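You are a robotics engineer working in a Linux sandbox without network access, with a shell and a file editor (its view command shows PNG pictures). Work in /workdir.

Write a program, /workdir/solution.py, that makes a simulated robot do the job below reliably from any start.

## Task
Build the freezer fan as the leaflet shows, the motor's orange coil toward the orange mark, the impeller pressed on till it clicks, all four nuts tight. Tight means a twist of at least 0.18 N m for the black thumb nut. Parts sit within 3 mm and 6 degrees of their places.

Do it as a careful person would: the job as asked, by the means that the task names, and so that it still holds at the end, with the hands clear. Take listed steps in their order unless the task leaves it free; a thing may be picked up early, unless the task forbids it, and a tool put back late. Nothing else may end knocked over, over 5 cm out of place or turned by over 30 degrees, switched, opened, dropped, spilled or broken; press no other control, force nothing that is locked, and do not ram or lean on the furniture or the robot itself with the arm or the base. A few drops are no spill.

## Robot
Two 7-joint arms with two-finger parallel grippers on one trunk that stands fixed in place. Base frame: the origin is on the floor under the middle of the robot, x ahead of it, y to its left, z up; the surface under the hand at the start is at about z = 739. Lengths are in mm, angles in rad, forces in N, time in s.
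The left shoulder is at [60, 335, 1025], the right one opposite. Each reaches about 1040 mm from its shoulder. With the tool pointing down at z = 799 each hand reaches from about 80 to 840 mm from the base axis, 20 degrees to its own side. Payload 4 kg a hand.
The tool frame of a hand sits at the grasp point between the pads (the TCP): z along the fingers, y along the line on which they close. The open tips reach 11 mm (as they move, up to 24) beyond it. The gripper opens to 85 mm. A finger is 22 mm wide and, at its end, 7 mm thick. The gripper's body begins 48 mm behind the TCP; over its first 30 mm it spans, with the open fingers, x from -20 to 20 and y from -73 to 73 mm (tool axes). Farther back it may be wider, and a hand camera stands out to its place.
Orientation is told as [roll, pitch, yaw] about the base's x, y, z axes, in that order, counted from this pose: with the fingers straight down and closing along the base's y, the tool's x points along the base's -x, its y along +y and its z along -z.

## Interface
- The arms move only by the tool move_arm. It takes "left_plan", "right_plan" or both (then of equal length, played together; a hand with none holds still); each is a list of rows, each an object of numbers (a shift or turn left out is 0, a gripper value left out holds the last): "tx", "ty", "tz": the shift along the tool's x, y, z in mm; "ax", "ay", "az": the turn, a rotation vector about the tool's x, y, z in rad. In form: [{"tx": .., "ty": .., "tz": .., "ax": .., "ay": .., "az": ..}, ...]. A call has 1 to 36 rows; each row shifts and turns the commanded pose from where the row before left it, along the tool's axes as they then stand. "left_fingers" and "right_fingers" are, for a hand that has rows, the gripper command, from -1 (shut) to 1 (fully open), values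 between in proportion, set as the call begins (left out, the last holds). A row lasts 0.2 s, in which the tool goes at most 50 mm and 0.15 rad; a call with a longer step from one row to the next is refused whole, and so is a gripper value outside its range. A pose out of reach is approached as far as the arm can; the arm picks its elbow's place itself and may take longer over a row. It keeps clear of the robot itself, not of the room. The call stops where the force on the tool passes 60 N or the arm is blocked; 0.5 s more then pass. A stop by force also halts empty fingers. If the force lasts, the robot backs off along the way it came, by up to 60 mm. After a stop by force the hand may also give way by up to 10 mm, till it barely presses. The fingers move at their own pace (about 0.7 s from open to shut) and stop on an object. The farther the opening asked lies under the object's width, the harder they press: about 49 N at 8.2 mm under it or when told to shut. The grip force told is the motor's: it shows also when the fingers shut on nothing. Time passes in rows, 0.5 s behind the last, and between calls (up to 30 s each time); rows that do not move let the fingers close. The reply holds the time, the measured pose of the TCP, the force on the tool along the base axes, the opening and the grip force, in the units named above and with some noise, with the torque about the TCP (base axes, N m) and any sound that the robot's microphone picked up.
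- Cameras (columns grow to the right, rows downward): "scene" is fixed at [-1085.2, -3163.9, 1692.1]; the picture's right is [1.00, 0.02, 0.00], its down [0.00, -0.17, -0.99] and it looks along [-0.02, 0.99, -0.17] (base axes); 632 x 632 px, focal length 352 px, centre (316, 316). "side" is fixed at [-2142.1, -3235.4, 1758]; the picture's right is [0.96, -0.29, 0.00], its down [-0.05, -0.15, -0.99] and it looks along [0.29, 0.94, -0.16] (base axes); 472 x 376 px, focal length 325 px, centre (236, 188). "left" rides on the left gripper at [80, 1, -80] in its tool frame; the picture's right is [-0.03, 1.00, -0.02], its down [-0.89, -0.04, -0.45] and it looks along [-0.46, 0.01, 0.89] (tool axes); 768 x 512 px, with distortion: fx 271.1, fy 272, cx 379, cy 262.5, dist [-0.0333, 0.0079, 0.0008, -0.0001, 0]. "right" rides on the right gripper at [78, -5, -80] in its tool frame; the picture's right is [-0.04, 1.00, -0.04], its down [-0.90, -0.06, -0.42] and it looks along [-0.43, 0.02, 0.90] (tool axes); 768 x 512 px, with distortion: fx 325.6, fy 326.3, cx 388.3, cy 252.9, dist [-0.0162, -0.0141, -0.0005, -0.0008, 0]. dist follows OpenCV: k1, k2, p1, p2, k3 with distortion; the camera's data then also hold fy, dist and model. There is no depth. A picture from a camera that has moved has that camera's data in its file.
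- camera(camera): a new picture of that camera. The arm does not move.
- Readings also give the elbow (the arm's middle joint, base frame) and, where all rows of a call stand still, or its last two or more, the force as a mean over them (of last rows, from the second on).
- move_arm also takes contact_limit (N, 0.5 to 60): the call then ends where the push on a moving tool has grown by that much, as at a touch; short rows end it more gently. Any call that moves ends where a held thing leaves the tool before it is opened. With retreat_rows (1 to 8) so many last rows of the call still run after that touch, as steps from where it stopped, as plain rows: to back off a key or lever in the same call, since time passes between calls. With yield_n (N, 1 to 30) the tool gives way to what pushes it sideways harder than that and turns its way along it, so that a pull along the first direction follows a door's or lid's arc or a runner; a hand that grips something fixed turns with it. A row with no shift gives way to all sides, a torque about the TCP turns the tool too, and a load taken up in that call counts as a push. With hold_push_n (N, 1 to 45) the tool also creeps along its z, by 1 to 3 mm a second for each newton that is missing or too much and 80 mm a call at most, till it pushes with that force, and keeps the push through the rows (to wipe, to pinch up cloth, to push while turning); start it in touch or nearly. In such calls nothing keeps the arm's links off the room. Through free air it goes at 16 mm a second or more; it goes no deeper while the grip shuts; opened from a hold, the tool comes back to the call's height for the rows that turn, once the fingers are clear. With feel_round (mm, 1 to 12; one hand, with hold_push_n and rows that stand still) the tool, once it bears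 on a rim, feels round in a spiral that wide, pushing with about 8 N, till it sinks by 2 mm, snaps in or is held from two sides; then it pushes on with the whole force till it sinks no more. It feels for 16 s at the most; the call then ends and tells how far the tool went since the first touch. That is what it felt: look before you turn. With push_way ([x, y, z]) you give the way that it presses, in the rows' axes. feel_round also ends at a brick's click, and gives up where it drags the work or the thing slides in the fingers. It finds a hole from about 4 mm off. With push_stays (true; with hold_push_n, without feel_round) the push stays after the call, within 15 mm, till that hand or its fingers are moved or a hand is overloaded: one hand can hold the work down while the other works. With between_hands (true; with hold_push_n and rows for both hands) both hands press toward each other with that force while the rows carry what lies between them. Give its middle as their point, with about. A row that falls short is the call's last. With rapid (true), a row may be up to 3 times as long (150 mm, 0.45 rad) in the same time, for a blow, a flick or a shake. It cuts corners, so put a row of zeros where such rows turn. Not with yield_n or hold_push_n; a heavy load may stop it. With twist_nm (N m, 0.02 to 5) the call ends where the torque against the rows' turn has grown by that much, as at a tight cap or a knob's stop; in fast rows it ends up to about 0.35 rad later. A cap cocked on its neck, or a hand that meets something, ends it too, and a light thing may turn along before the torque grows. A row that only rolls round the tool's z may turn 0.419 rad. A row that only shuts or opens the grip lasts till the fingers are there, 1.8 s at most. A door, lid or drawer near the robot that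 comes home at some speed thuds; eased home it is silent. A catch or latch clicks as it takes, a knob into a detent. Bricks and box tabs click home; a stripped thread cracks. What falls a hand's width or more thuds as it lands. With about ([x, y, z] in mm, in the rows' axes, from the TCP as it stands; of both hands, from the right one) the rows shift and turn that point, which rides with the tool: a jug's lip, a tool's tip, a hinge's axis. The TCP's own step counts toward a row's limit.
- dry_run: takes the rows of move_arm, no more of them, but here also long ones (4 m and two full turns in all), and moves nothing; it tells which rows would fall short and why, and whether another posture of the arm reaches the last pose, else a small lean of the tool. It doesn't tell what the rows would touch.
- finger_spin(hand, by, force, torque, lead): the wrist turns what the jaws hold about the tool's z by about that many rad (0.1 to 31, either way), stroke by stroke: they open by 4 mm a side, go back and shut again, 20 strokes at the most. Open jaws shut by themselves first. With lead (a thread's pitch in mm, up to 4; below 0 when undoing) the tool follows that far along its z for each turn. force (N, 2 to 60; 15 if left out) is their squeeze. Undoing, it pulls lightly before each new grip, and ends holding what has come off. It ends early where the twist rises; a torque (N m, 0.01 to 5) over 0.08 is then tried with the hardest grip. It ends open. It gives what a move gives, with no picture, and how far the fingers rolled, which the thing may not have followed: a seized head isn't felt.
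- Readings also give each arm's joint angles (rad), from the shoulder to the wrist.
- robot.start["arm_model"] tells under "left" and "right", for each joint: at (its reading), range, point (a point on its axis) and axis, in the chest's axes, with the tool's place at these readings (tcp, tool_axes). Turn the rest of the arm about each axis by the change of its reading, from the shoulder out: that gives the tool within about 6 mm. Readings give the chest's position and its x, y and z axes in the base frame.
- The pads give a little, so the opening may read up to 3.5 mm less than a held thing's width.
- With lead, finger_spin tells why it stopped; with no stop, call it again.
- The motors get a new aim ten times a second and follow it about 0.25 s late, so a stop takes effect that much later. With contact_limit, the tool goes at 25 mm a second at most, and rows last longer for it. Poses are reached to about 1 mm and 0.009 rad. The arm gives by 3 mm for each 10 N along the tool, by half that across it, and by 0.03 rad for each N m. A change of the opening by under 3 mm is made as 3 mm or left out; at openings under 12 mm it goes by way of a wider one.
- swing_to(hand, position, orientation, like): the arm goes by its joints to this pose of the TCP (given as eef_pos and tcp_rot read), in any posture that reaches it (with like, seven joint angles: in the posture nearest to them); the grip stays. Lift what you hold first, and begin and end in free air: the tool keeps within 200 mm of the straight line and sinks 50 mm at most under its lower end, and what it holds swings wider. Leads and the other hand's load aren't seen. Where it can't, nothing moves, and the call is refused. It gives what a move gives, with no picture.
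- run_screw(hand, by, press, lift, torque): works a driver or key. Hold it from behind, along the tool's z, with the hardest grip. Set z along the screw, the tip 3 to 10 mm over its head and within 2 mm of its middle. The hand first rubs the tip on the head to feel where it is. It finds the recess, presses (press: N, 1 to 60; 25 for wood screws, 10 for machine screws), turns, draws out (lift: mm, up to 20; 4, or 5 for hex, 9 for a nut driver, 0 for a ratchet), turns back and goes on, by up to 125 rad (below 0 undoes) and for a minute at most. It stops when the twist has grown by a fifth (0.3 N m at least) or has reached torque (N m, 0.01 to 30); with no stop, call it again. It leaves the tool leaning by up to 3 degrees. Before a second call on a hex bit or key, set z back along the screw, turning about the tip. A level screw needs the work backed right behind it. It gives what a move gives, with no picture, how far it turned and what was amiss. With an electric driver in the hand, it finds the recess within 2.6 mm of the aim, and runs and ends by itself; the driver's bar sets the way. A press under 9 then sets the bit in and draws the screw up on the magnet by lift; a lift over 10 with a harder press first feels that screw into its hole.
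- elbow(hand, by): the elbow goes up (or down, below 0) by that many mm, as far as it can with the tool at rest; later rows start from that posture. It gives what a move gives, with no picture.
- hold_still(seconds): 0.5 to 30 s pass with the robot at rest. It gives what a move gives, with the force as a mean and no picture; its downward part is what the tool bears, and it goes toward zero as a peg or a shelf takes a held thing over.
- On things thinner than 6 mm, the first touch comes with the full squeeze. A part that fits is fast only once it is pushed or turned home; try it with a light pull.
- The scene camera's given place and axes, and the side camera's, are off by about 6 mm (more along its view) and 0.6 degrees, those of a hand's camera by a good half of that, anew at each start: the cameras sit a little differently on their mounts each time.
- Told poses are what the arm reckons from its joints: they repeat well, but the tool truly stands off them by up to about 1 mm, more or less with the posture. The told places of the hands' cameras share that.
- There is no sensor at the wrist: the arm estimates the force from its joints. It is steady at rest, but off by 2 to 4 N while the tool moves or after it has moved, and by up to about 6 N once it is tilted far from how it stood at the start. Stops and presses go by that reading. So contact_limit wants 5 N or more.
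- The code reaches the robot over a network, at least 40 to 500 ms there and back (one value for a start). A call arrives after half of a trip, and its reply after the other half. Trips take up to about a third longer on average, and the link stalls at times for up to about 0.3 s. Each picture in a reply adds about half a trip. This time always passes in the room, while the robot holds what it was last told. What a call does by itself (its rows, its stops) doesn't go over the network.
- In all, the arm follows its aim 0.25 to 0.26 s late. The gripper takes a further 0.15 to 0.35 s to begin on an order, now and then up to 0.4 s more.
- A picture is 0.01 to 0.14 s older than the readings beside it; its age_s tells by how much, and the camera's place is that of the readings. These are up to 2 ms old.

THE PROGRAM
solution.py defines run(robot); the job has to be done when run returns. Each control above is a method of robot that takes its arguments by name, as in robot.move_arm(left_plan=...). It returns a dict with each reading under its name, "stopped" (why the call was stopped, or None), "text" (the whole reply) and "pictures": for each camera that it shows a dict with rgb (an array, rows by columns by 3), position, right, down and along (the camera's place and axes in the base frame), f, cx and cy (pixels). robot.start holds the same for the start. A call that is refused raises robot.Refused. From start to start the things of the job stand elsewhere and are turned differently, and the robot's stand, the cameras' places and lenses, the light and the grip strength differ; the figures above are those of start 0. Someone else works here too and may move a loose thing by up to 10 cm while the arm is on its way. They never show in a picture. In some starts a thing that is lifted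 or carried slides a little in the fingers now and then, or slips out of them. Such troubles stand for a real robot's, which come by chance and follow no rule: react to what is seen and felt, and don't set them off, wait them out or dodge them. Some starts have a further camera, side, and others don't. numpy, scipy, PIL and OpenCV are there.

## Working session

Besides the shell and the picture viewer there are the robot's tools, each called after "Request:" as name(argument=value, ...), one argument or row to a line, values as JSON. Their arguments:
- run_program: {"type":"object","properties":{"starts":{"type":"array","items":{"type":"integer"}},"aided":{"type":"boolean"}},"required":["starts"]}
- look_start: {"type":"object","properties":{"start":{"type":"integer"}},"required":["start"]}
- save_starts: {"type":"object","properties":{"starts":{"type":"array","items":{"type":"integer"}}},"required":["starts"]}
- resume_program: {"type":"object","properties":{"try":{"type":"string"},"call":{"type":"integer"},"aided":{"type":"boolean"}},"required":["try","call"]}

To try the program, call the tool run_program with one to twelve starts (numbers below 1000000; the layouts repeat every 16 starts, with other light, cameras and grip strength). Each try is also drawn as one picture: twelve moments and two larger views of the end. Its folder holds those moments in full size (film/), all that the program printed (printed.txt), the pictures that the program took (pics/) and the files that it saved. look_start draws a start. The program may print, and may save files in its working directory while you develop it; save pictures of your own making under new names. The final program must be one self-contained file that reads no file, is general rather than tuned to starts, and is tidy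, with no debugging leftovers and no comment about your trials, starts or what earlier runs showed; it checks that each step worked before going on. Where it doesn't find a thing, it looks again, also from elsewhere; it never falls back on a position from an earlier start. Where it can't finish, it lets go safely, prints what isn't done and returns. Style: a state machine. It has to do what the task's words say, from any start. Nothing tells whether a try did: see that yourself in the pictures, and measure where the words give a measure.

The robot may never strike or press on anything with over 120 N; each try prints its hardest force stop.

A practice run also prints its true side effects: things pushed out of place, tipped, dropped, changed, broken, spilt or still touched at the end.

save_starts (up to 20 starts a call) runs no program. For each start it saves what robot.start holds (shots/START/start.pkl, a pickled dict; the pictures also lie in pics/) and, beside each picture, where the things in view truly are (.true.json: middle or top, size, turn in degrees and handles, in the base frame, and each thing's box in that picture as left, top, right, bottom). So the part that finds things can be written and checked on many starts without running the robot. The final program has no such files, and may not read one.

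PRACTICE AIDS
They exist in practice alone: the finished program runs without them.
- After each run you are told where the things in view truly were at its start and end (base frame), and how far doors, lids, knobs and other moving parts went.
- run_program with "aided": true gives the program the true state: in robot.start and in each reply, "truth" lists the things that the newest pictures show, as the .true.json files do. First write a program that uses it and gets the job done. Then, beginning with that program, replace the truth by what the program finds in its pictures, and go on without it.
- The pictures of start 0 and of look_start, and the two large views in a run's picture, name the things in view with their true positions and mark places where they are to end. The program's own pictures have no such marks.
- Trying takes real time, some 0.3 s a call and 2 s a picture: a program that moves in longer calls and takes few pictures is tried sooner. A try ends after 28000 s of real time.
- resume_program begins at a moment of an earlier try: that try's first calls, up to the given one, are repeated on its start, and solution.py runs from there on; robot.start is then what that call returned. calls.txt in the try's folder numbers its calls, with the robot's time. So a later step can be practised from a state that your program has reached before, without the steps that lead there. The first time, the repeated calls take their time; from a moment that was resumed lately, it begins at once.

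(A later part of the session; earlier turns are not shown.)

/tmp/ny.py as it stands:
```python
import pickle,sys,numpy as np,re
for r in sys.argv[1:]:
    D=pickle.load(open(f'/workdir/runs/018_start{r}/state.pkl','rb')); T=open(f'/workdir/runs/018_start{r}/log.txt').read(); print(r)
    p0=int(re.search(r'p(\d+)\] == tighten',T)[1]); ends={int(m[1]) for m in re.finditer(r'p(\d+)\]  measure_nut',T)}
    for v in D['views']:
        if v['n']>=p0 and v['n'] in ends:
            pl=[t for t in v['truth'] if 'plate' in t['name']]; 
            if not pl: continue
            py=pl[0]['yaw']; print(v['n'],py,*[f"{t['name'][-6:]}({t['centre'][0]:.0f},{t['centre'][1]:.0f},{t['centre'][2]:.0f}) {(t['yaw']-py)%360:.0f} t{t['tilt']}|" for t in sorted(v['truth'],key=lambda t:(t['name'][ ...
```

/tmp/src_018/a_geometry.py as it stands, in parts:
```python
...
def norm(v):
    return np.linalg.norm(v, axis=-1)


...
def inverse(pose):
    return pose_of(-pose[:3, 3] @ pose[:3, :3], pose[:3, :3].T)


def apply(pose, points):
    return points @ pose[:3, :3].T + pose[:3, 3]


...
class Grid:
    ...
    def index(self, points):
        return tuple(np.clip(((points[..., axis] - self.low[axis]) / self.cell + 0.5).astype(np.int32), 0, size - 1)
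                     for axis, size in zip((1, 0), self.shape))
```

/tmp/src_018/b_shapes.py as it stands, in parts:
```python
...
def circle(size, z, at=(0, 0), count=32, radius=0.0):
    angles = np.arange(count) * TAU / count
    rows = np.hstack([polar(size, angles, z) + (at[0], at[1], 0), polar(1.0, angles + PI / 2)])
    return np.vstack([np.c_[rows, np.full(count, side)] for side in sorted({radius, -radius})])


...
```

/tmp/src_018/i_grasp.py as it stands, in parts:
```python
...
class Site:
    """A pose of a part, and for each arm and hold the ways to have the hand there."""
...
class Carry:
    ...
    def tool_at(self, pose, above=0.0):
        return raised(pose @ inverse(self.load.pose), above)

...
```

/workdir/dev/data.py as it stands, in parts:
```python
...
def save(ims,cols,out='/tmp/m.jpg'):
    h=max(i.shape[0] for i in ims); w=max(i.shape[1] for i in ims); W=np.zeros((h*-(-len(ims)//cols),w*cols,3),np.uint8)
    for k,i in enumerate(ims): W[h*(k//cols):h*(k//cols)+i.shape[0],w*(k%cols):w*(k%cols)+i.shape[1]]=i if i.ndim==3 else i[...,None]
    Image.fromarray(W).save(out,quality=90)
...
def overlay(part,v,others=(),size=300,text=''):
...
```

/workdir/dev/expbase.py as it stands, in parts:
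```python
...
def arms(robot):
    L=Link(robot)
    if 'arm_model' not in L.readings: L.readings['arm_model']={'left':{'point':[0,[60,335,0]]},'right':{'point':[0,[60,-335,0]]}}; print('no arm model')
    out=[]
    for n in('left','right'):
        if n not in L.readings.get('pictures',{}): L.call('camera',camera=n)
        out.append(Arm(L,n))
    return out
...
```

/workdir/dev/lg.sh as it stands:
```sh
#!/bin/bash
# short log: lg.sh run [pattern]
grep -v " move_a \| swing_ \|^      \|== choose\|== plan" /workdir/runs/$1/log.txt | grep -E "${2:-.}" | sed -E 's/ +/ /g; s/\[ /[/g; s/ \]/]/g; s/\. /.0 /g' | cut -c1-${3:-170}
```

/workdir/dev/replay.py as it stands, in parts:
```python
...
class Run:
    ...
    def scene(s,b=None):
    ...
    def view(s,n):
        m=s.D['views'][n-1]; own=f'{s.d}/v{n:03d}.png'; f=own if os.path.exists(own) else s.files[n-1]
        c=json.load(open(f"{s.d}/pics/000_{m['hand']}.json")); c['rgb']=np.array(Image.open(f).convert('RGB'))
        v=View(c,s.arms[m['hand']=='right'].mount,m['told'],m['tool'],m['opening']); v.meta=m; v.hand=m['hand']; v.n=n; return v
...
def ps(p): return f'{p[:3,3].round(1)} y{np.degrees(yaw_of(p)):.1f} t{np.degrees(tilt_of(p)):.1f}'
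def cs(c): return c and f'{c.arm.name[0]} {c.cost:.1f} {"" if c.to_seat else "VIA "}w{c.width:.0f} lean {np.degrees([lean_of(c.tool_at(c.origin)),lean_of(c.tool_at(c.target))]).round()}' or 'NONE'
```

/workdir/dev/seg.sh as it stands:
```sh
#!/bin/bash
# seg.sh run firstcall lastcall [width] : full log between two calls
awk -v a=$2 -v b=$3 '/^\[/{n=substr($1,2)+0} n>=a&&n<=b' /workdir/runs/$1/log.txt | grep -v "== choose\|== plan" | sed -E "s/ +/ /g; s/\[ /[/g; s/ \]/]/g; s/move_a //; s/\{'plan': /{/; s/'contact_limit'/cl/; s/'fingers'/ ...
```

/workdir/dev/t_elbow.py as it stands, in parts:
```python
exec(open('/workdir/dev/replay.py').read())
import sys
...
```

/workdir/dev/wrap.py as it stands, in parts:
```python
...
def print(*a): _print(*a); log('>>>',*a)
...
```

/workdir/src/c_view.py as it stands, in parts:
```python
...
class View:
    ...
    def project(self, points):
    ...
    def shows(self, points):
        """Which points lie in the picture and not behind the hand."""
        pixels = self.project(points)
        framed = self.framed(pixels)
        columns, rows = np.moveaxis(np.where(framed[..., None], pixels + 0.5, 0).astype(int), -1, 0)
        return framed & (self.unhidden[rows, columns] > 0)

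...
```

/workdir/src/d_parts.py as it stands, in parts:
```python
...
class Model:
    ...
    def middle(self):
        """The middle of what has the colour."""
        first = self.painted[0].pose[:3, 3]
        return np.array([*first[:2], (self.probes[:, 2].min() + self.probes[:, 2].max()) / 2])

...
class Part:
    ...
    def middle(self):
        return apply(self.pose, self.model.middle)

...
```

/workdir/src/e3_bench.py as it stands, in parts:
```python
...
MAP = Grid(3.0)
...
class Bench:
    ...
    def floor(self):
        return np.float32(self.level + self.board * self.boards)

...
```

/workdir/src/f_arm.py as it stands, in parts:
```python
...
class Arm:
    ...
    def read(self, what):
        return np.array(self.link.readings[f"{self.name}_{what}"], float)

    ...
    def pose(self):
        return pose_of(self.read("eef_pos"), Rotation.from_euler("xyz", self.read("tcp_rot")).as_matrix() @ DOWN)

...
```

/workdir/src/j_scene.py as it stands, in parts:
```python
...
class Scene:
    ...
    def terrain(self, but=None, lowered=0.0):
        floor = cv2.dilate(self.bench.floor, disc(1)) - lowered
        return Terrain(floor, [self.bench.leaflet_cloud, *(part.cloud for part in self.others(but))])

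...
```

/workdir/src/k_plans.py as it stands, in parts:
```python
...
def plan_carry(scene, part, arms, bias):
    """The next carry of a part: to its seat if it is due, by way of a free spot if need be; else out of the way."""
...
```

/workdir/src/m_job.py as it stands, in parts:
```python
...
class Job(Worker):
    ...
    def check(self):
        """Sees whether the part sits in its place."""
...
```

```bash
cd /workdir; cat src/i_grasp.py src/k_plans.py
```

```text
# ------------------------------------------------------------------------------------------ grasps

INSETS = {8.0: 0.0, 4.5: 0.15, 3.0: 0.6, 1.7: 1.5}  # how far a pinch lies in from the pads' tips, and its cost
SHIFTS = {0.0: 0.0, 4.0: 0.25, -4.0: 0.25, 7.5: 0.8, -7.5: 0.8}  # how far it lies off the pads' middle
STEEPEST_LEAN = 1.12
CARRY_COST = 3.0

Holds = namedtuple("Holds", "tools widths costs")


@cache
def holds_of(model):
    """All ways to hold a part: the tool's poses in the part's frame, the widths there and the costs."""
    found = []
    for (middle, axis, width, reluctance), side in itertools.product(model.pinches, (1, -1)):
        hand = np.vstack([hand_cloud(round(width + gap)) for gap in (3, SLACK)])
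        ahead = X if abs(axis[2]) > 0.9 else -Z
        for angle, inset in itertools.product(np.arange(ROUND) * TAU / ROUND, INSETS):
            fingers = turn(axis * angle) @ ahead
            pinch = pose_of(middle, np.c_[np.cross(side * axis, fingers), side * axis, fingers])
            tools = [pinch @ pose_of((shift, 0, inset - tip_reach(width))) for shift in SHIFTS]
            near = hand[model.distance(apply(tools[0], hand)) < 8]
            found += [(tool, width, reluctance + INSETS[inset] + cost) for tool, cost in zip(tools, SHIFTS.values())
                      if (model.distance(apply(tool, near)) > 0).all()]
    return Holds(*map(np.array, zip(*found)))


@cache
def gripping_cloud(width):
    """The room that the hand takes while it closes on a thing; the corners of the finger tips come first."""
    tips = np.c_[corners_of(11, width / 2 + 4), np.full(4, tip_reach(width))]
    closed = hand_cloud(width)
    return np.vstack([tips, closed[closed[:, 2] > 10], hand_cloud(width + SLACK)])


class Site:
    """A pose of a part, and for each arm and hold the ways to have the hand there."""

    def __init__(self, part, terrain, arms, lift=90.0, lean_cost=1.0, turns=None):
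        self.part, self.terrain, self.holds, self.checked = part, terrain, holds_of(part.model), set()
        self.bases = part.pose @ (part.model.turns if turns is None else turns)
        upward = np.einsum("ti,hij->htj", self.bases[:, 2, :3], self.holds.tools[:, :3, :3])
        hold, base = np.nonzero((upward[..., 2] < -np.cos(STEEPEST_LEAN)) & (np.abs(upward[..., 1]) < 0.22))
        tools = self.bases[base] @ self.holds.tools[hold]
        cost = lean_cost * lean_of(tools) + 4 * np.abs(tools[:, 2, 1])
        for width in np.unique(self.holds.widths):
            alike = self.holds.widths[hold] == width
            cost[alike] += np.where(terrain.depth(tools[alike], gripping_cloud(round(width))[:4], 0) > -1, np.inf, 0)
        hold, base, tools, cost = (values[np.isfinite(cost)] for values in (hold, base, tools, cost))
        self.costs = {}
        for arm in arms:
            posture = arm.posture(tools)
            strain = 0.03 * posture.twist ** 2 + np.abs(posture.stretch - 520) / 1000 + 2 * np.maximum(0.6 - posture.bend, 0)
            self.costs[arm] = np.full(upward.shape[:2], np.inf, np.float32)
            self.costs[arm][hold, base] = np.where(arm.reaches(tools, lift), cost + strain, np.inf)
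        self.least = {arm: costs.min(1) for arm, costs in self.costs.items()}

    def check(self, hold):
        """Adds to a hold's costs what the whole hand meets in the terrain; this is slow, so it waits till needed."""
        if hold not in self.checked:
            self.checked.add(hold)
            open_ways = np.isfinite([costs[hold] for costs in self.costs.values()]).any(0)
            tools, cloud = self.bases[open_ways] @ self.holds.tools[hold], gripping_cloud(round(self.holds.widths[hold]))
            extra = sum(np.where(self.terrain.depth(tools, cloud, margin) > -1, cost, 0)
                        for margin, cost in ((1.5, np.inf), (4.5, 0.8), (12, 0.25)))
            for arm, costs in self.costs.items():
                costs[hold, open_ways] += extra
                self.least[arm][hold] = costs[hold].min()

    def base(self, arm, hold):
        """The one of the part's like poses in which the arm has that hold most easily."""
        return self.bases[self.costs[arm][hold].argmin()]


@dataclass
class Carry:
    """One move of a part in one grip; `load` is the part in the tool's frame."""
    arm: Arm
    load: Part
    width: float
    origin: np.ndarray
    target: np.ndarray
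    cost: float
    to_seat: bool = False

    def tool_at(self, pose, above=0.0):
        return raised(pose @ inverse(self.load.pose), above)

    @property
    def held(self):
        return self.load.moved(self.arm.pose)

    @property
    def way_left(self):
        return self.held.middle[2] - Part(self.load.model, self.target).middle[2]


def best_carry(source, target, bias):
    """The cheapest carry between two sites, or None; `bias` gives further costs of each arm's holds."""
    holds, arms = source.holds, list(bias)
    while True:
        totals = np.array([holds.costs + bias[arm] + source.least[arm] + target.least[arm] for arm in arms])
        side, hold = np.unravel_index(totals.argmin(), totals.shape)
        if np.isinf(totals.min()):
            return None
        if hold in source.checked and hold in target.checked:
            arm, load = arms[side], Part(source.part.model, inverse(holds.tools[hold]))
            return Carry(arm, load, holds.widths[hold], source.base(arm, hold), target.base(arm, hold), totals.min())
        source.check(hold)
        target.check(hold)


def first_carry(source, stopovers, seats, bias):
    """The first carry of the cheapest chain from the source to a seat, or None."""
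    sites, carries = [source, *stopovers, *seats], {}
    first_seat = len(sites) - len(seats)
    costs = np.full((len(sites), len(sites)), np.inf)
    for a, b in itertools.product(range(first_seat), range(1, len(sites))):
        costs[a, b] = CARRY_COST + min((source.holds.costs + sites[a].least[arm] + sites[b].least[arm]).min() for arm in bias)
    while True:
        totals, before = dijkstra(costs, indices=0, return_predecessors=True)
        chain = [first_seat + int(totals[first_seat:].argmin())]
        if np.isinf(totals[chain[0]]):
            return None
        while chain[0]:
            chain.insert(0, int(before[chain[0]]))
        unchecked = [leg for leg in itertools.pairwise(chain) if leg not in carries]
        if not unchecked:
            return replace(carries[0, chain[1]], to_seat=len(chain) == 2)
        for a, b in unchecked:
            carries[a, b] = best_carry(sites[a], sites[b], bias)
            costs[a, b] = CARRY_COST + carries[a, b].cost if carries[a, b] else np.inf


# ------------------------------------------------------------------------------------------- plans

UPRIGHT_REACH = 695.0  # so far from its shoulder a hand can stand straight over a nut
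CROSSING = 15.0  # a hand that reaches farther across the fan's middle leaves the other one little room


def gap_between(part, other):
    """The least gap between a part, at its place or on its way straight up from there, and another."""
    column = part.cloud[::7] + np.arange(0, 61, 15)[:, None, None] * Z
    return other.model.distance(apply(inverse(other.pose), column)).min()


def plan_carry(scene, part, arms, bias):
    """The next carry of a part: to its seat if it is due, by way of a free spot if need be; else out of the way."""
    model = part.model
    sunk = float(np.clip(scene.bench.floor[MAP.index(part.middle)] - part.foot, -2, 2))
    source, terrain = Site(part, scene.terrain(part, sunk), arms), scene.terrain(part)
    any_yaw = np.array([spun(TAU * k / ROUND) for k in range(ROUND)])
    steps = [step for step in scene.due if step.kind == model.name]
    seats = [Site(scene.seat(step), terrain, arms, STUD_TOP + 20 - step.height, 2.0, any_yaw if step is IMPELLER else None)
             for step in steps if all(gap_between(scene.seat(step), other) > 1.5 for other in scene.loose if other is not part)]
    if steps and not seats:
        return None
    direct = first_carry(source, [], seats, bias) if seats else None
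    if direct and direct.cost < 2 * CARRY_COST:
        return direct
    stopovers = [Site(Part(model, model.lying(rest, yaw, spot)), terrain, arms)
                 for spot in scene.free_spots(part) for rest in model.faces[:1 if part.upright else None]
                 for yaw in np.arange(0, model.sector(rest), PI / 3)]
    if seats:
        return first_carry(source, stopovers, seats, bias)
    aside = first_carry(source, [], stopovers, bias) if stopovers else None
    return aside and replace(aside, to_seat=False)


def overreach(studs, arms, crossing=np.inf):
    """By how much the worst stud lies beyond upright reach, if a hand may cross the fan's middle only so far."""
    beside = studs[..., 1] - studs[..., 1].mean(-1, keepdims=True)
    spans = [np.where(arm.side * beside > -crossing, norm(studs[..., :2] - arm.shoulder[:2]), np.inf) for arm in arms]
    return np.min(spans, 0).max(-1) - UPRIGHT_REACH


def studs_of(plate, height=0.0):
    return apply(plate.pose, np.c_[STUDS, np.full(4, height)] * plate.model.scale)


def nearer_place(scene, arms, margin):
    """The plate's pose after the short pull that brings all studs within reach, clear of the boards and the parts."""
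    plate = scene.plate
    room = room_in(scene.bench.top & ~scene.bench.boards & ~footprint(scene.loose))
    rim, best = frame(79, 79, 0, step=8)[:, :3] * plate.model.scale, (np.inf, None)
    shifts = np.array(list(itertools.product(np.arange(-200, 1, 8.0), np.arange(-120, 121, 8.0), [0])))
    for yaw in np.linspace(-0.4, 0.4, 9):
        gaps = np.array([room[MAP.index(apply(plate.pose @ spun(share * yaw), rim) + share * shifts[:, None])].min(1)
                         for share in np.linspace(0.1, 1, 10)])
        crowding = np.maximum(12 - gaps, 0) ** 2
        beyond = overreach(studs_of(Part(plate.model, plate.pose @ spun(yaw))) + shifts[:, None], arms, CROSSING)
        costs = (norm(shifts) + 150 * abs(yaw) + 12 * np.maximum(beyond + margin, 0)
                 + 3 * crowding.mean(0) + crowding[-1] + 300 * (gaps == 0).sum(0))
        if costs.min() < best[0]:
            best = costs.min(), pose_of(shifts[costs.argmin()]) @ plate.pose @ spun(yaw)
    return best[1]


def plan_slide(scene, goal, bias):
    """The carry that slides the fan till the plate has the goal's pose; `bias` gives a model's further costs."""
    handle = scene.placed(GUARD) if GUARD in scene.fitted else scene.plate
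    terrain, costs = scene.terrain(GUARD if GUARD in scene.fitted else handle), bias(handle.model)
    ends = handle, handle.moved(goal @ inverse(scene.plate.pose))
    return best_carry(*(Site(end, terrain, list(costs), 50, turns=pose_of()[None]) for end in ends), costs)


def plan_poke(point, arms):
    """The arm and the pose, as upright as can be, that set the shut finger tips on a point."""
    options = []
    for arm in arms:
        tools = stances(arm, point) @ pose_of(-Z * tip_reach(0))
        posture = arm.posture(tools)
        costs = 10 * lean_of(tools) + 0.03 * posture.twist ** 2 + posture.stretch / 200 + 0.4 * arm.parked
        options += [(cost, arm, tool) for cost, tool, able in zip(costs, tools, arm.reaches(tools, 60)) if able]
    if not options:
        raise Setback("no hand reaches the spot to press")
    return min(options, key=lambda option: option[0])[1:]


def over_nut(arm, nut, roll=PI):
    """The upright pose with the pads around a nut's wheel."""
    return arm.stance(nut.pose[:3, 3] + Z * (4.5 + tip_reach(2 * nut.model.radius)), roll)


def steadying_holds(site, pivot, holder, spinner, swept):
    """The poses, each after its cost, in which the holder's pads keep the site's nut from circling the pivot."""
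    holds = np.flatnonzero((site.holds.costs < 0.2) & np.isfinite(site.least[holder]))
    for hold in holds:
        site.check(hold)
    costs = site.costs[holder][holds] + site.holds.costs[holds, None]
    hold, base = np.nonzero(np.isfinite(costs))
    tools = site.bases[base] @ site.holds.tools[holds[hold]]
    gaps, slants = clearances(holder, tools, spinner, swept), np.abs(tools[:, :3, 1] @ unit(site.part.middle - pivot))
    return [(cost + max(55 - gap, 0) / 15 + 3 * slant ** 2, tool)
            for cost, gap, slant, tool in zip(costs[hold, base], gaps, slants, tools) if gap > 12 and slant < 0.6]


def plan_tightening(scene, step, arms):
    """Which hand spins a nut, which one steadies the fan by another nut, and in what pose; or None."""
    nut, options = scene.placed(step), []
    sites = [Site(scene.placed(other), scene.terrain(other), arms, 40, 0.3) for other in NUTS if other is not step]
    for (spinner, holder), site in itertools.product((arms, arms[::-1]), sites):
        grip = over_nut(spinner, nut)
        if spinner.reaches(grip, 30):
            swept = np.array([*spinner.route(spinner.home, raised(grip, 30), 45),
                              *(over_nut(spinner, nut, roll) for roll in np.arange(16) * TAU / 16)])
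            ease = norm(site.part.middle - nut.middle) / 100 - spinner.posture(grip).stretch / 200
            options += [(cost - ease, spinner, holder, tool)
                        for cost, tool in steadying_holds(site, nut.middle, holder, spinner, swept)]
    return min(options, key=lambda option: option[0])[1:] if options else None
```

```bash
cd /workdir; dev/lg.sh 019_start260 'identify|plan_carry|>>>|take_stock' 150 | sed -n '28,50p'; cat > /tmp/t.py <<'E'
exec(open('/workdir/dev/replay.py').read())
R=Run('019_start260')
S=R.scene(R.states[-1][1]); p=[p for p in S.loose if p.model.name=='spacer'][0]; print(ps(p.pose),p.middle,p.pose[:3,2],p.foot,S.bench.level,S.bench.floor[MAP.index(p.middle)])
ns=[v['n'] for v in R.D['views'] if norm(v['tool'][:2,3]-p.middle[:2])<110][-4:]
print(ns); save([overlay(R.view(n),[p]) for n in ns],2)
print(S.models['spacer'].pinches)
E
python /tmp/t.py | cut -c1-600
```

```text
[328 p123] >>> spacer fitted
[335 p126] identify: spacer [502.5 264.0 757.6] y-27.1 t0.0 moved 0.7 s=0.78 TRUTH d=[-0.5 -0.0 -0.] y-14.0 t0 (1.0s)
[335 p126] plan_carry: left cost 0.49 seat True w18.3 load [0.0 0.0 34.27] lean [0.02 0.12] to [648.6 1.7 754.9] y-99.0 t0.1 (0.6s)
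[354 p132] >>> spacer fitted
[360 p135] identify: spacer NONE [814.3 138.5 757.4] y-103.1 t90.1 TRUTH d=[-92.4 -17.8 0.4] y88.0 t90 (1.0s)
[360 p135] >>> inspect: the spacer is not where it was seen
[376 p143] take_stock: 
[382 p146] identify: spacer [906.3 154.5 755.1] y-7.7 t87.0 moved 0.8 s=0.51 TRUTH d=[-0.4 -0.6 -0.7] y88.0 t90 (1.0s)
[382 p146] plan_carry: NONE (1.1s)
[382 p146] >>> plan: there is no way to grip the spacer
[394 p152] identify: spacer [906.2 156.3 756.5] y-122.0 t90.2 moved 0.4 s=0.51 TRUTH d=[-0.5 -0.3 -0.6] y88.0 t90 (0.9s)
[394 p152] plan_carry: NONE (1.7s)
[394 p152] >>> plan: there is no way to grip the spacer
[437 p173] take_stock: 
[445 p176] identify: spacer [906.1 154.3 754.6] y-12.8 t87.3 moved 1.3 s=0.52 TRUTH d=[-0.5 -1.0 -1.3] y88.0 t90 (1.1s)
[445 p176] plan_carry: NONE (1.2s)
[445 p176] >>> plan: there is no way to grip the spacer
[457 p182] identify: spacer [906.3 155.9 755.7] y-52.6 t89.4 moved 0.7 s=0.51 TRUTH d=[-0.4 -0.4 -1.] y88.0 t90 (0.9s)
[457 p182] plan_carry: NONE (1.6s)
[457 p182] >>> plan: there is no way to grip the spacer
[469 p188] identify: spacer [906.3 154.3 754.9] y-7.3 t86.3 moved 0.5 s=0.53 TRUTH d=[-0.4 -0.6 -0.6] y88.0 t90 (1.0s)
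[469 p188] plan_carry: NONE (1.2s)
[469 p188] >>> plan: there is no way to grip the spacer
[906.3 155.9 756. ] y-59.0 t89.4 [929.6  154.71 756.26] [ 1.   -0.05  0.01] 746.8752471110625 748.6898742814985 748.6899
[198, 202, 203, 204]Traceback (most recent call last):
  File "/tmp/t.py", line 5, in <module>
    print(ns); save([overlay(R.view(n),[p]) for n in ns],2)
                     ~~~~~~~^^^^^^^^^^^^^^^
  File "<string>", line 31, in overlay
AttributeError: 'View' object has no attribute 'outline'
```

View /tmp/m.jpg

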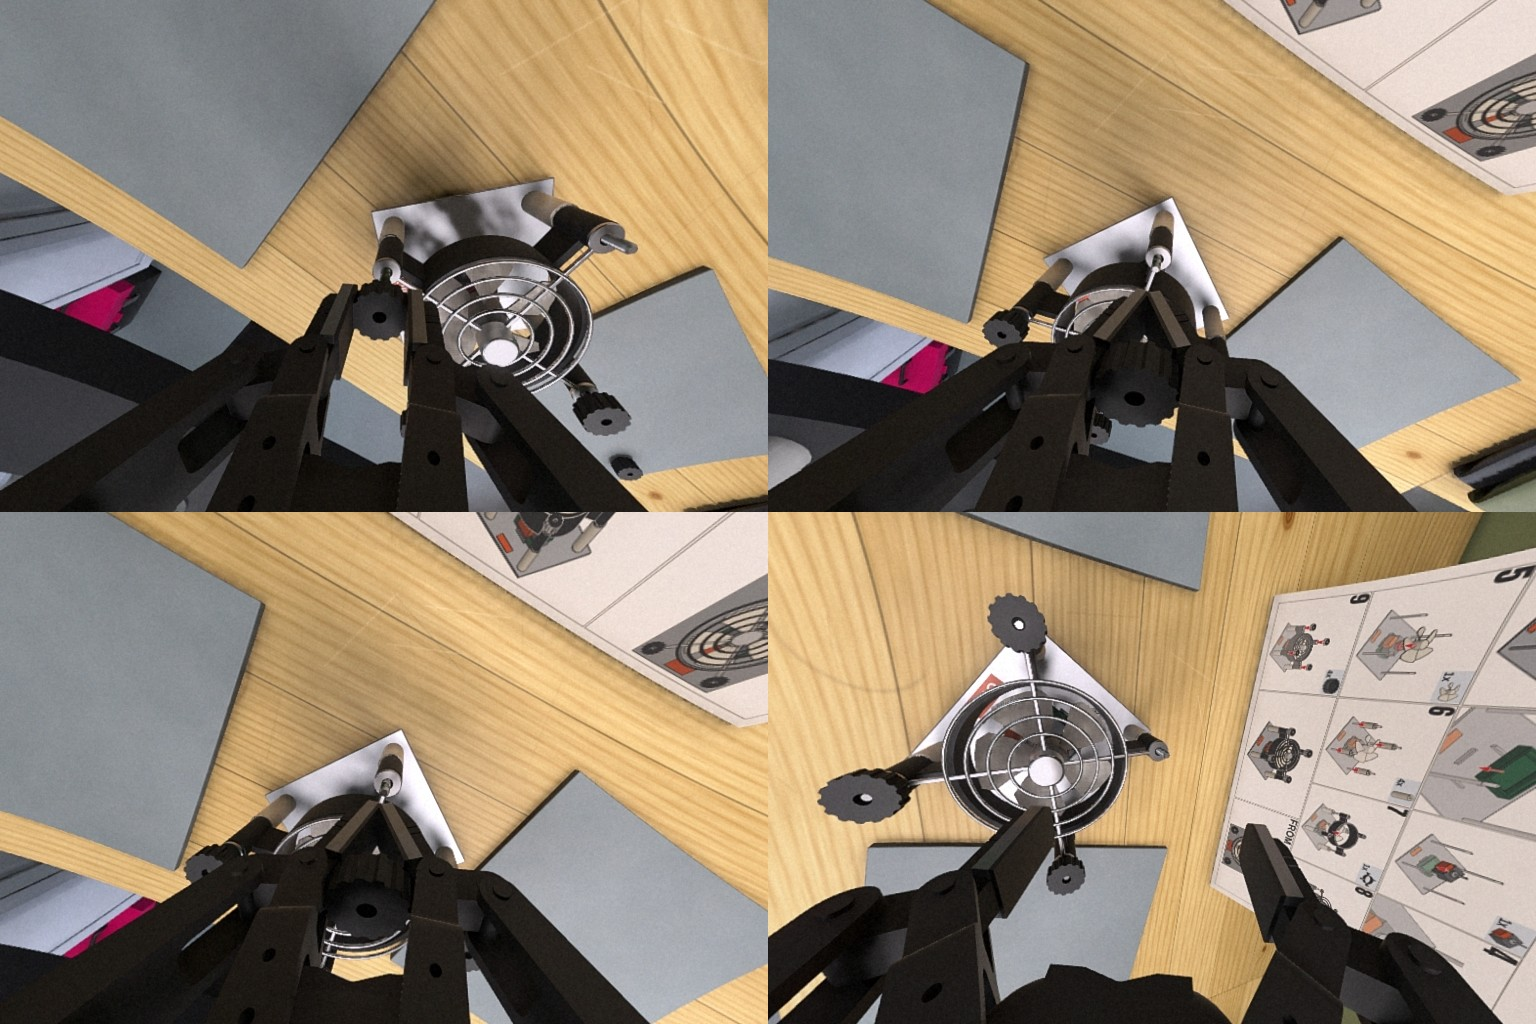

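```bash
cd /workdir; grep -A8 "^def overlay" dev/data.py | cut -c1-200; cat > /tmp/t.py <<'E'
exec(open('/workdir/dev/replay.py').read())
R=Run('019_start260')
S=R.scene(R.states[-1][1]); p=[p for p in S.loose if p.model.name=='spacer'][0]
ims=[]
for n in (144,145):
    v=R.view(n); im=np.array(Image.open(R.files[n-1]).convert('RGB'))
    L=S.bench.leaflet_cloud; L=L[::97]; L=L[v.shows(L)]
    for q in v.project(L): cv2.circle(im,tuple(int(x) for x in q),1,(255,0,0),-1)
    ims.append(im)
save(ims,2)
print(S.bench.leaflet.pose,S.bench.leaflet.half,apply(inverse(S.bench.leaflet.pose),p.middle))
print([(a,b,c,d) for a,b,c,d in S.models['spacer'].pinches][:12],len(S.models['spacer'].pinches))
arm=R.arms[0]
for lift in (90,60,30,0):
    s=Site(p,S.terrain(p,1),[arm],lift); n0=np.isfinite(s.least[arm]).sum()
    for h in np.flatnonzero(np.isfinite(s.least[arm])): s.check(h)
    print(lift,n0,np.isfinite(s.least[arm]).sum())
E
python /tmp/t.py | cut -c1-600
```

```text
def overlay(part,v,others=(),size=300,text=''):
    P=part.outline(v.eye)[0][part.visible(v,others)]; uv=v.project(P)
    if len(uv)<8: return np.zeros((size,size,3),np.uint8)
    _,_,o,c=edge_terms(part,v,others,5); W=(np.minimum(2.5*c,1)*np.exp(-.5*o**2)).max(1)
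    c=(uv.min(0)+uv.max(0))/2;k=size*.8/np.ptp(uv,axis=0).max();M=np.array([[k,0,size/2-k*c[0]],[0,k,size/2-k*c[1]]])
    im=cv2.warpAffine((255*(v.rgb/255)**.75).astype(np.uint8),M,(size,size),flags=cv2.INTER_CUBIC)
    for p,w in zip((uv-c)*k+size/2,W): cv2.circle(im,tuple(np.round(p).astype(int)),1,(0,255,0) if w>.5 else (255,0,255),-1)
    cv2.putText(im,text,(3,12),0,.45,(255,255,0),1)
    return im
[[   0.08    0.49   -0.87  948.81]
 [  -1.      0.04   -0.07 -100.38]
 [   0.      0.87    0.49  886.15]
 [   0.      0.      0.      1.  ]] [225.48 159.46   2.  ] [-255.81 -112.89  -64.27]
[(array([ 0.  ,  0.  , 23.35]), array([1., 0., 0.]), np.float64(18.306418279541244), 0.0), (array([ 0.  ,  0.  , 33.62]), array([1., 0., 0.]), np.float64(18.306418279541244), 0.0), (array([ 0. ,  0. , 41.1]), array([1., 0., 0.]), np.float64(18.306418279541244), 0.0), (array([ 2.8 ,  0.  , 23.35]), array([0., 0., 1.]), np.float64(46.70004663148276), 1.0)] 4
90 30 0
60 40 0
30 40 0
0 48 0
```

View /tmp/m.jpg

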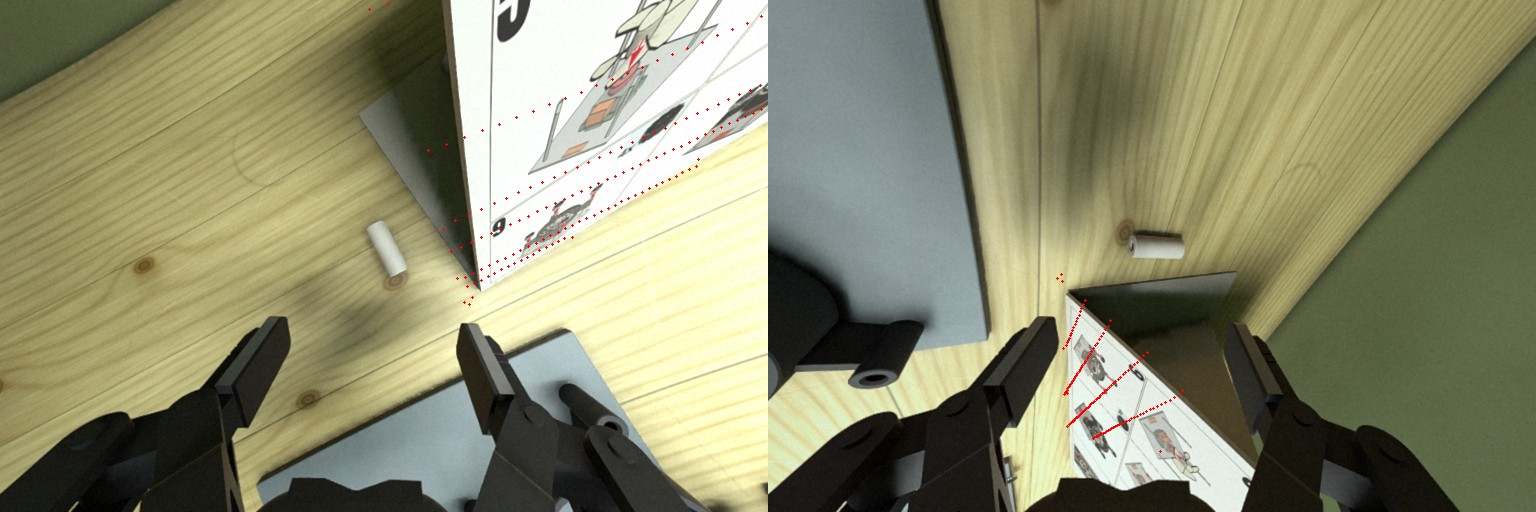

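```bash
cd /workdir; grep -n "^ROUND" src/*.py; sed -n '/^def finger_solids/,/^def [a-eg-z]/p' src/*.py | head -30; cat > /tmp/t.py <<'E'
exec(open('/workdir/dev/replay.py').read())
R=Run('019_start260')
src=open('/workdir/src/i_grasp.py').read()
for tilt,pad in ((0.22,0),(0.22,7),(0.42,0),(0.42,7)):
    exec(src[src.index('class Site'):src.index('@dataclass')].replace('0.22',str(tilt)))
    R=Run('019_start260'); R.bench.leaflet.half[0]-=pad
    S=R.scene(R.states[-1][1]); p=[p for p in S.loose if p.model.name=='spacer'][0]
    arm=R.arms[0]; t=time.time()
    s=Site(p,S.terrain(p,1),[arm],90); n0=np.isfinite(s.least[arm]).sum()
    for h in np.flatnonzero(np.isfinite(s.least[arm])): s.check(h)
    c=plan_carry(S,p,R.arms,{a:0 for a in R.arms})
    print(tilt,pad,n0,np.isfinite(s.least[arm]).sum(),cs(c),c and c.tool_at(c.origin)[2,1],time.time()-t)
E
python /tmp/t.py | cut -c1-600
```

```text
src/d_parts.py:3:ROUND = 24
def finger_solids(opening, margin=0.0):
    """Pads, their backs, the links above them and the gripper's body, in the tool's frame."""
    tip, pad, solids = tip_reach(opening), opening / 2, []
    for half_x, inner, outer, low, high in ((11, pad, pad + 7, -38, 0), (7.5, pad + 7, pad + 10, -38, -3),
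                                            (7.5, pad + 7, pad + 14, -38, -12), (14, pad, pad + 24, -56, -36),
                                            (19.5, pad, pad + 20, -62, -38), (20, 10.5, min(pad + 42, 73), -80, -56)):
        solids += [block(half_x + margin, (outer - inner) / 2 + margin, tip + low, tip + high + margin,
                         (0, side * (inner + outer) / 2)) for side in (1, -1)]
    return solids + [block(20, 73, -90, -48), tube(39, -150, -75)]


# ------------------------------------------------------------------------------------------- parts

ROUND = 24
STUDS = corners_of(62, 62)
DIAGONALS = PI / 4 + np.arange(4) * PI / 2
PLATE_TOP, STUD_TOP, SHAFT_TOP = 6.9, 114.1, 67.0
MARK = (0, -66)


@dataclass(eq=False)
class Model:
    """A kind of part, with z up from its foot. All parts of a kit share one scale, which is measured."""
    name: str
    colour: str
    painted: list  # the solids that have that colour
    plain: list  # its other solids
    edges: list
    pinches: list  # where it can be gripped: middle, closing axis, width and reluctance
    fold: int = ROUND  # so many turns about z leave it alike
0.22 0 30 0 NONE None 2.4726202487945557
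0.22 7 30 0 NONE None 2.513237953186035
0.42 0 60 0 NONE None 2.7082436084747314
0.42 7 60 0 NONE None 2.676218032836914
```

```bash
cd /workdir; cat dev/ny.py; python dev/ny.py '019*' | cut -c1-420; n=$(grep "borne only" runs/019_start266/log.txt | sed -n 3p | sed -E 's/\[([0-9]+).*/\1/'); dev/seg.sh 019_start266 $((n-36)) $((n-6)) 120 | awk '{$1="";$2="";print}'
```

```text
# per step: change of each nut's true yaw; * spun, h held
import pickle,sys,numpy as np,re,glob
for d in [d for p in sys.argv[1:] for d in sorted(glob.glob('/workdir/runs/'+p))]:
    D=pickle.load(open(d+'/state.pkl','rb')); T=open(d+'/log.txt').read(); print(d[-12:],end=': '); last=None
    def state(n):
        out={}
        for v in D['views'][n-2:n]:
            P=v['scene']['plate']
            for t in v['truth']:
                if t['name'].endswith('nut') and 'centre' in t: out[idx(P,t['centre'])]=t['yaw']-np.degrees(np.arctan2(P[1,0],P[0,0]))*0-next((u['yaw'] for u in v['truth'] if 'plate' in u['name']),np.nan)
        return out,P
    def idx(P,c): l=P[:2,:2].T@(np.array(c[:2])-P[:2,3]); return int(np.arctan2(l[1],l[0])%(2*np.pi)//(np.pi/2))
    for blk in re.split(r'\] == ',T):
        if blk.startswith(('tighten','run_down','confirm')) and 'measure_nut' in blk:
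            s,P=state(int(re.search(r'p(\d+)\]  measure_nut',blk)[1])); m=re.search(r'spinner (\w)\w+ hold \[([^\]]*)',blk)
            pos=re.search(m[1]+r" move_a \{'plan': \d+, 'contact_limit': 7.0\} \[([^,]+), ([^,]+)",blk)
            a,h=idx(P,[float(pos[1]),float(pos[2])]),idx(P,list(map(float,m[2].split())))
            if last: print(blk[0]+'('+' '.join(('*' if k==a else 'h' if k==h else '')+('%.0f'%((s.get(k,np.nan)-last.get(k,np.nan)+180)%360-180) if blk[0]!='r' or k!=a else '') for k in range(4))+')',end=' ')
            last=s
    print()
019_start256: r(h0 0 * 0) r(0 * h0 0) r(h0 0 0 *) t(*-37 0 h0 0) t(h0 0 *-74 1) t(0 *-39 h0 0) t(h1 0 0 *-40) t(*-23 0 h0 0) t(h0 0 *-8 0) t(1 *-12 h0 0) t(h0 1 1 *-12) 
019_start257: r(h0 0 * 0) r(0 * 0 h0) r(0 0 h0 *) t(*-16 0 h0 0) t(h0 0 *-28 0) t(0 *-30 0 h0) t(0 0 h0 *-30) t(h-4 1 *-4 1) t(*-5 0 h0 0) t(0 *-5 0 h0) t(0 0 h0 *-5) 
019_start259: r(h0 0 * 0) r(1 * 1 h1) r(-1 h-1 -1 *) t(*-38 1 h1 1) t(h0 0 *-43 -1) t(0 *-44 0 h0) t(-1 h0 0 *-55) t(*-21 1 h0 1) t(h-1 -1 *-14 -1) t(1 *-15 0 h0) t(0 h0 0 *-13) 
019_start260: 
019_start261: 
019_start262: r(h1 0 * 0) r(h-1 * 0 0) r(1 1 h0 *) t(*-30 -1 h0 0) t(h1 1 *-29 0) t(h-1 *-29 0 0) t(0 h0 -1 *-27) t(*-5 0 h1 0) t(h-1 0 *-5 0) t(1 *-6 h1 1) t(0 0 h0 *-7) 
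019_start263: r(0 0 * h1) r(1 * 0 h1) r(0 h1 0 *) t(*-45 -1 h0 0) t(h0 0 *-64 0) t(1 *-43 0 h0) t(0 h1 0 *-35) t(*-16 -1 h-1 -1) t(h1 1 *-13 1) t(0 *-13 0 h0) t(0 0 h0 *-14) 
019_start265: r(h0 0 * 0) r(1 * 1 h0) r(-1 h-1 -1 *) t(*-38 0 h0 0) t(h0 1 *-35 1) t(0 *-31 -1 h0) t(0 h0 1 *-33) t(*-3 0 h-1 0) t(h0 1 *-6 0) t(0 *-8 -1 h0) t(0 0 h0 *-18) 
019_start266: r(h0 0 * 0) r(0 * h0 0) r(h1 0 0 *) t(*-8 0 h0 0) r(* 0 h0 0) t(h0 0 *-7 0) r(h0 0 * 0) t(-1 *-3 h0 0) r(1 * h0 0) t(h-1 0 0 *-3) r(h1 0 0 *) t(*-3 0 h0 0) r(* 0 h0 0) t(h0 0 *-3 0) t(*-2 1 h0 0) r(* 0 h1 0) t(0 *-2 h0 0) r(0 * h0 0) t(0 h0 0 *-2) r(0 h0 0 *) t(*-2 0 h0 0) r(* 0 h0 0) t(0 *-3 h0 -1) r(0 * h0 1) t(1 h1 1 *-2) r(-1 h-1 -1 *) t(*-2 0 h0 0) r(* 0 h0 0) t(0 *-1 h0 1) r(0 * h0 0) t(0 h0 0 *-3
019_start267: 
019_start268: r(h1 1 * 0) r(h0 * 0 0) r(0 h1 0 *) t(*-39 -1 h-1 0) t(h1 1 *-14 1) t(h-1 *-18 0 -1) t(0 0 h-1 *-22) t(*-13 0 h1 1) t(h0 0 *-8 -1) t(1 *-9 1 h1) t(-1 -1 h-1 *-10) 
019_start270: 
  2574.0 r {10 cl: 7.0} [670.3 -13.0 854.2] [0.004 -0.002 -2.662] F [0.0 -1.2 0.2] Mz -0.03 w 34.8 0.1
  2575.3 r {2} [670.2 -13.2 854.1] [0.004 -0.002 -2.737] F [-1.2 -0.1 0.9] Mz -0.02 w 34.8 0.0
  2576.8 r {2} [670.1 -12.5 853.9] [0.003 -0.001 -2.817] F [-0.3 -0.4 1.5] Mz -0.06 w 34.8 0.1
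  2578.1 r {2} [670.1 -12.9 854.3] [0.002 -0.002 -2.896] F [-0.9 -0.3 0.7] Mz -0.15 w 34.8 0.0
  2579.4 r {2} [670.3 -13.3 854.1] [0.003 -0.002 -2.974] F [-0.6 -0.7 1.3] Mz -0.18 w 34.8 0.0
  2581.9 r {5 f: -0.64} [670.2 -13.1 854.3] [0.002 -0.002 -2.972] F [-0.4 -0.4 1.2] Mz -0.29 w 24.4 30.6
  2583.8 r {5 f: -1.0} [670.2 -13.1 854.3] [0.002 -0.002 -2.972] F [-1.0 -1.0 1.4] Mz -0.26 w 24.4 30.2
  2585.2 r {2} [670.2 -13.1 854.3] [0.002 -0.002 -3.051] F [-0.3 -0.8 1.6] Mz 0.02 w 24.4 30.9
  2586.5 r {2} [670.2 -13.1 854.2] [0.0 -0.002 -3.131] F [-0.5 -0.9 1.9] Mz 0.02 w 24.4 30.0
  2587.8 r {2} [670.2 -13.1 854.2] [-0.002 -0.002 3.07] F [-0.9 0.2 1.7] Mz -0.11 w 24.1 29.7
  2589.1 r {2} [670.2 -12.9 854.2] [0.005 -0.002 2.991] F [-0.5 -1.6 1.5] Mz 0.06 w 23.7 28.9
  2590.4 r {2} [670.2 -12.9 854.2] [0.003 -0.002 2.915] F [-0.5 -0.9 1.3] Mz 0.09 w 24.1 29.2
  2591.8 r {2} [670.2 -12.9 854.2] [0.004 -0.002 2.838] F [-1.4 -1.1 -0.3] Mz 0.06 w 24.4 30.1
  2593.1 r {2} [670.2 -12.9 854.1] [0.002 -0.003 2.756] F [-0.8 -1.2 2.0] Mz -0.01 w 24.4 30.9
  2594.4 r {2} [670.3 -12.9 854.1] [0.002 -0.003 2.673] F [-0.7 -0.2 1.2] Mz -0.04 w 24.4 30.6
  2595.7 r {2} [670.3 -12.9 854.1] [0.0 -0.003 2.594] F [-0.2 -1.0 0.6] Mz -0.14 w 24.4 30.1
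  2597.0 r {2} [670.3 -12.7 854.1] [0.005 0.002 2.506] F [-0.7 -1.1 1.6] Mz 0.04 w 24.1 29.6
  2598.3 r {2} [670.4 -12.8 854.1] [0.005 0.0 2.433] F [-1.1 -1.2 1.1] Mz 0.07 w 23.7 28.6
  2599.6 r {2} [670.4 -12.8 854.0] [0.004 0.0 2.356] F [-0.6 -1.1 0.3] Mz 0.31 w 24.1 30.1
  2601.0 r {2} [670.4 -12.8 854.0] [0.004 0.0 2.276] F [-1.7 -1.4 1.3] Mz 0.13 w 24.4 30.0
  2602.3 r {2} [670.6 -13.1 854.0] [0.0 0.0 2.194] F [1.2 0.6 1.9] Mz 0.03 w 24.4 30.3
  2603.7 r {2} [670.0 -12.6 853.9] [0.0 -0.002 2.112] F [-0.3 0.5 1.4] Mz -0.05 w 24.4 30.3
  2605.0 r {2} [670.3 -13.1 853.9] [0.0 0.0 2.03] F [-1.3 -1.1 1.8] Mz -0.1 w 24.1 30.2
  2606.3 r {2} [670.4 -13.2 853.9] [0.0 -0.001 1.949] F [-0.4 -0.4 0.5] Mz -0.07 w 24.1 29.0
  2607.6 r {2} [670.3 -12.9 853.9] [0.0 -0.002 1.876] F [-2.0 0.4 1.6] Mz -0.03 w 23.7 28.7
  2608.9 r {2} [670.4 -13.3 853.9] [0.0 -0.002 1.796] F [-1.4 -1.6 2.0] Mz 0.08 w 24.1 29.5
  2610.3 r {2} [670.3 -12.7 853.9] [0.0 -0.002 1.719] F [-1.0 0.4 0.9] Mz -0.04 w 24.4 29.8
  2612.4 r {5 f: -0.19} [670.3 -12.7 854.0] [0.0 0.004 1.707] F [-1.3 -2.2 0.6] Mz -0.12 w 34.4 0.0
  2614.5 l {5 f: -0.19} [633.0 111.4 841.4] [-0.002 -1.04 -1.316] F [1.4 -0.7 0.1] Mz -0.06 w 34.0 0.0
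  2619.1 r {18} [289.4 -313.7 1060.9] [0.003 -0.005 -3.061] F [0.1 -0.6 1.7] Mz -0.22 w 34.4 0.1
  2620.5 l {2} [633.5 110.7 885.6] [0.0 -1.04 -1.316] F [0.2 -0.7 -0.8] Mz 0.05 w 34.0 0.0
```

```bash
cd /workdir; for r in 266 262 257; do grep " finger " runs/019_start$r/log.txt | grep -v "as far as asked\|no stop" | sed -E 's/\{.*\} \[[^]]*\] \[[^]]*\]//' | grep twist | head -$((r==266?7:3)) | cut -c1-330; echo; done; grep -h " finger " runs/019_start266/log.txt | head -1 | cut -c1-400; for d in runs/01[6789]*; do echo -n "${d: -3}:$(grep -oE 'w [0-9.]+ [0-9.]+' $d/log.txt | awk '$3>15&&$2>22&&$2<27{print $3}' | sort -n | awk '{a[NR]=$1}END{printf "%.0f",a[int(NR/2)]}') "; done
```

```text
[466 p165]    1375.4 r finger  F [0.5, -0.1, 0.9] Mz -0.28 w 35.9 0.1 fingers rolled: 3.997 | strokes: 4 | stopped: the twist at the wrist rose to the torque asked for (84.9s)
[489 p169]    1625.2 l finger  F [0.0, 0.2, 0.1] Mz -0.12 w 35.9 0.0 fingers rolled: 4.259 | strokes: 4 | stopped: the twist at the wrist rose to the torque asked for (79.0s)
[512 p173]    1884.3 r finger  F [-0.9, -0.3, 0.9] Mz -0.07 w 35.9 0.1 fingers rolled: 3.91 | strokes: 4 | stopped: the twist at the wrist rose to the torque asked for (90.9s)
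[536 p177]    2152.5 l finger  F [0.2, 1.9, 0.1] Mz -0.1 w 35.9 0.1 fingers rolled: 4.276 | strokes: 5 | stopped: the twist at the wrist rose to the torque asked for (134.7s)
[606 p188]    2331.6 r finger  F [-0.2, -1.3, 0.6] Mz -0.2 w 36.6 0.0 fingers rolled: 3.316 | strokes: 4 | stopped: the twist at the wrist rose to the torque asked for (99.0s)
[680 p201]    2517.8 l finger  F [0.8, 0.2, 1.6] Mz -0.1 w 37.4 0.0 fingers rolled: 3.142 | strokes: 4 | stopped: the twist at the wrist rose to the torque asked for (73.3s)
[754 p214]    2697.3 r finger  F [0.0, -1.4, 1.6] Mz -0.13 w 36.6 0.0 fingers rolled: 0.192 | strokes: 2 | stopped: the twist at the wrist rose to the torque asked for (42.1s)

[481 p174]    1291.5 l finger  F [0.9, -0.8, -0.6] Mz 0.14 w 35.5 0.0 fingers rolled: 5.341 | strokes: 4 | stopped: the twist at the wrist rose to the torque asked for (114.5s)
[503 p178]    1552.5 r finger  F [0.0, 2.3, 0.1] Mz 0.04 w 35.8 0.1 fingers rolled: 5.428 | strokes: 4 | stopped: the twist at the wrist rose to the torque asked for (77.3s)
[525 p182]    1800.5 r finger  F [-0.4, 0.6, -1.4] Mz -0.12 w 35.5 0.1 fingers rolled: 5.794 | strokes: 4 | stopped: the twist at the wrist rose to the torque asked for (120.1s)

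[705 p263]    1613.0 r finger  F [-0.7, 0.4, 0.6] Mz 0.19 w 37.5 0.0 fingers rolled: 11.188 | strokes: 6 | stopped: the twist at the wrist rose to the torque asked for (163.9s)
[726 p267]    1833.2 l finger  F [1.9, 0.3, -0.5] Mz 0.08 w 38.0 0.0 fingers rolled: 11.065 | strokes: 6 | stopped: the twist at the wrist rose to the torque asked for (166.3s)
[747 p271]    2050.8 l finger  F [0.8, 1.1, -0.2] Mz 0.17 w 38.0 0.0 fingers rolled: 11.275 | strokes: 6 | stopped: the twist at the wrist rose to the torque asked for (148.3s)

[463 p165]    1220.9 r finger {'by': 12.57, 'lead': 1.0, 'torque': 0.3} [560.5, -46.5, 858.6] [-0.011, 0.002, 0.526] F [0.0, -1.7, 0.6] Mz -0.23 w 35.9 0.1 fingers rolled: 12.566 | strokes: 5 (119.3s)
163:79 160:73 164:46 165:44 167:88 168:53 169:84 170:74 171:80 172:50 174:88 164:46 165:44 168:53 171:80 173:94 177:72 178:74 179:44 182:58 191:75 256:90 257:54 259:93 260:47 261:0 262:41 263:90 265:56 266:30 267:0 268:63 270:91 
```

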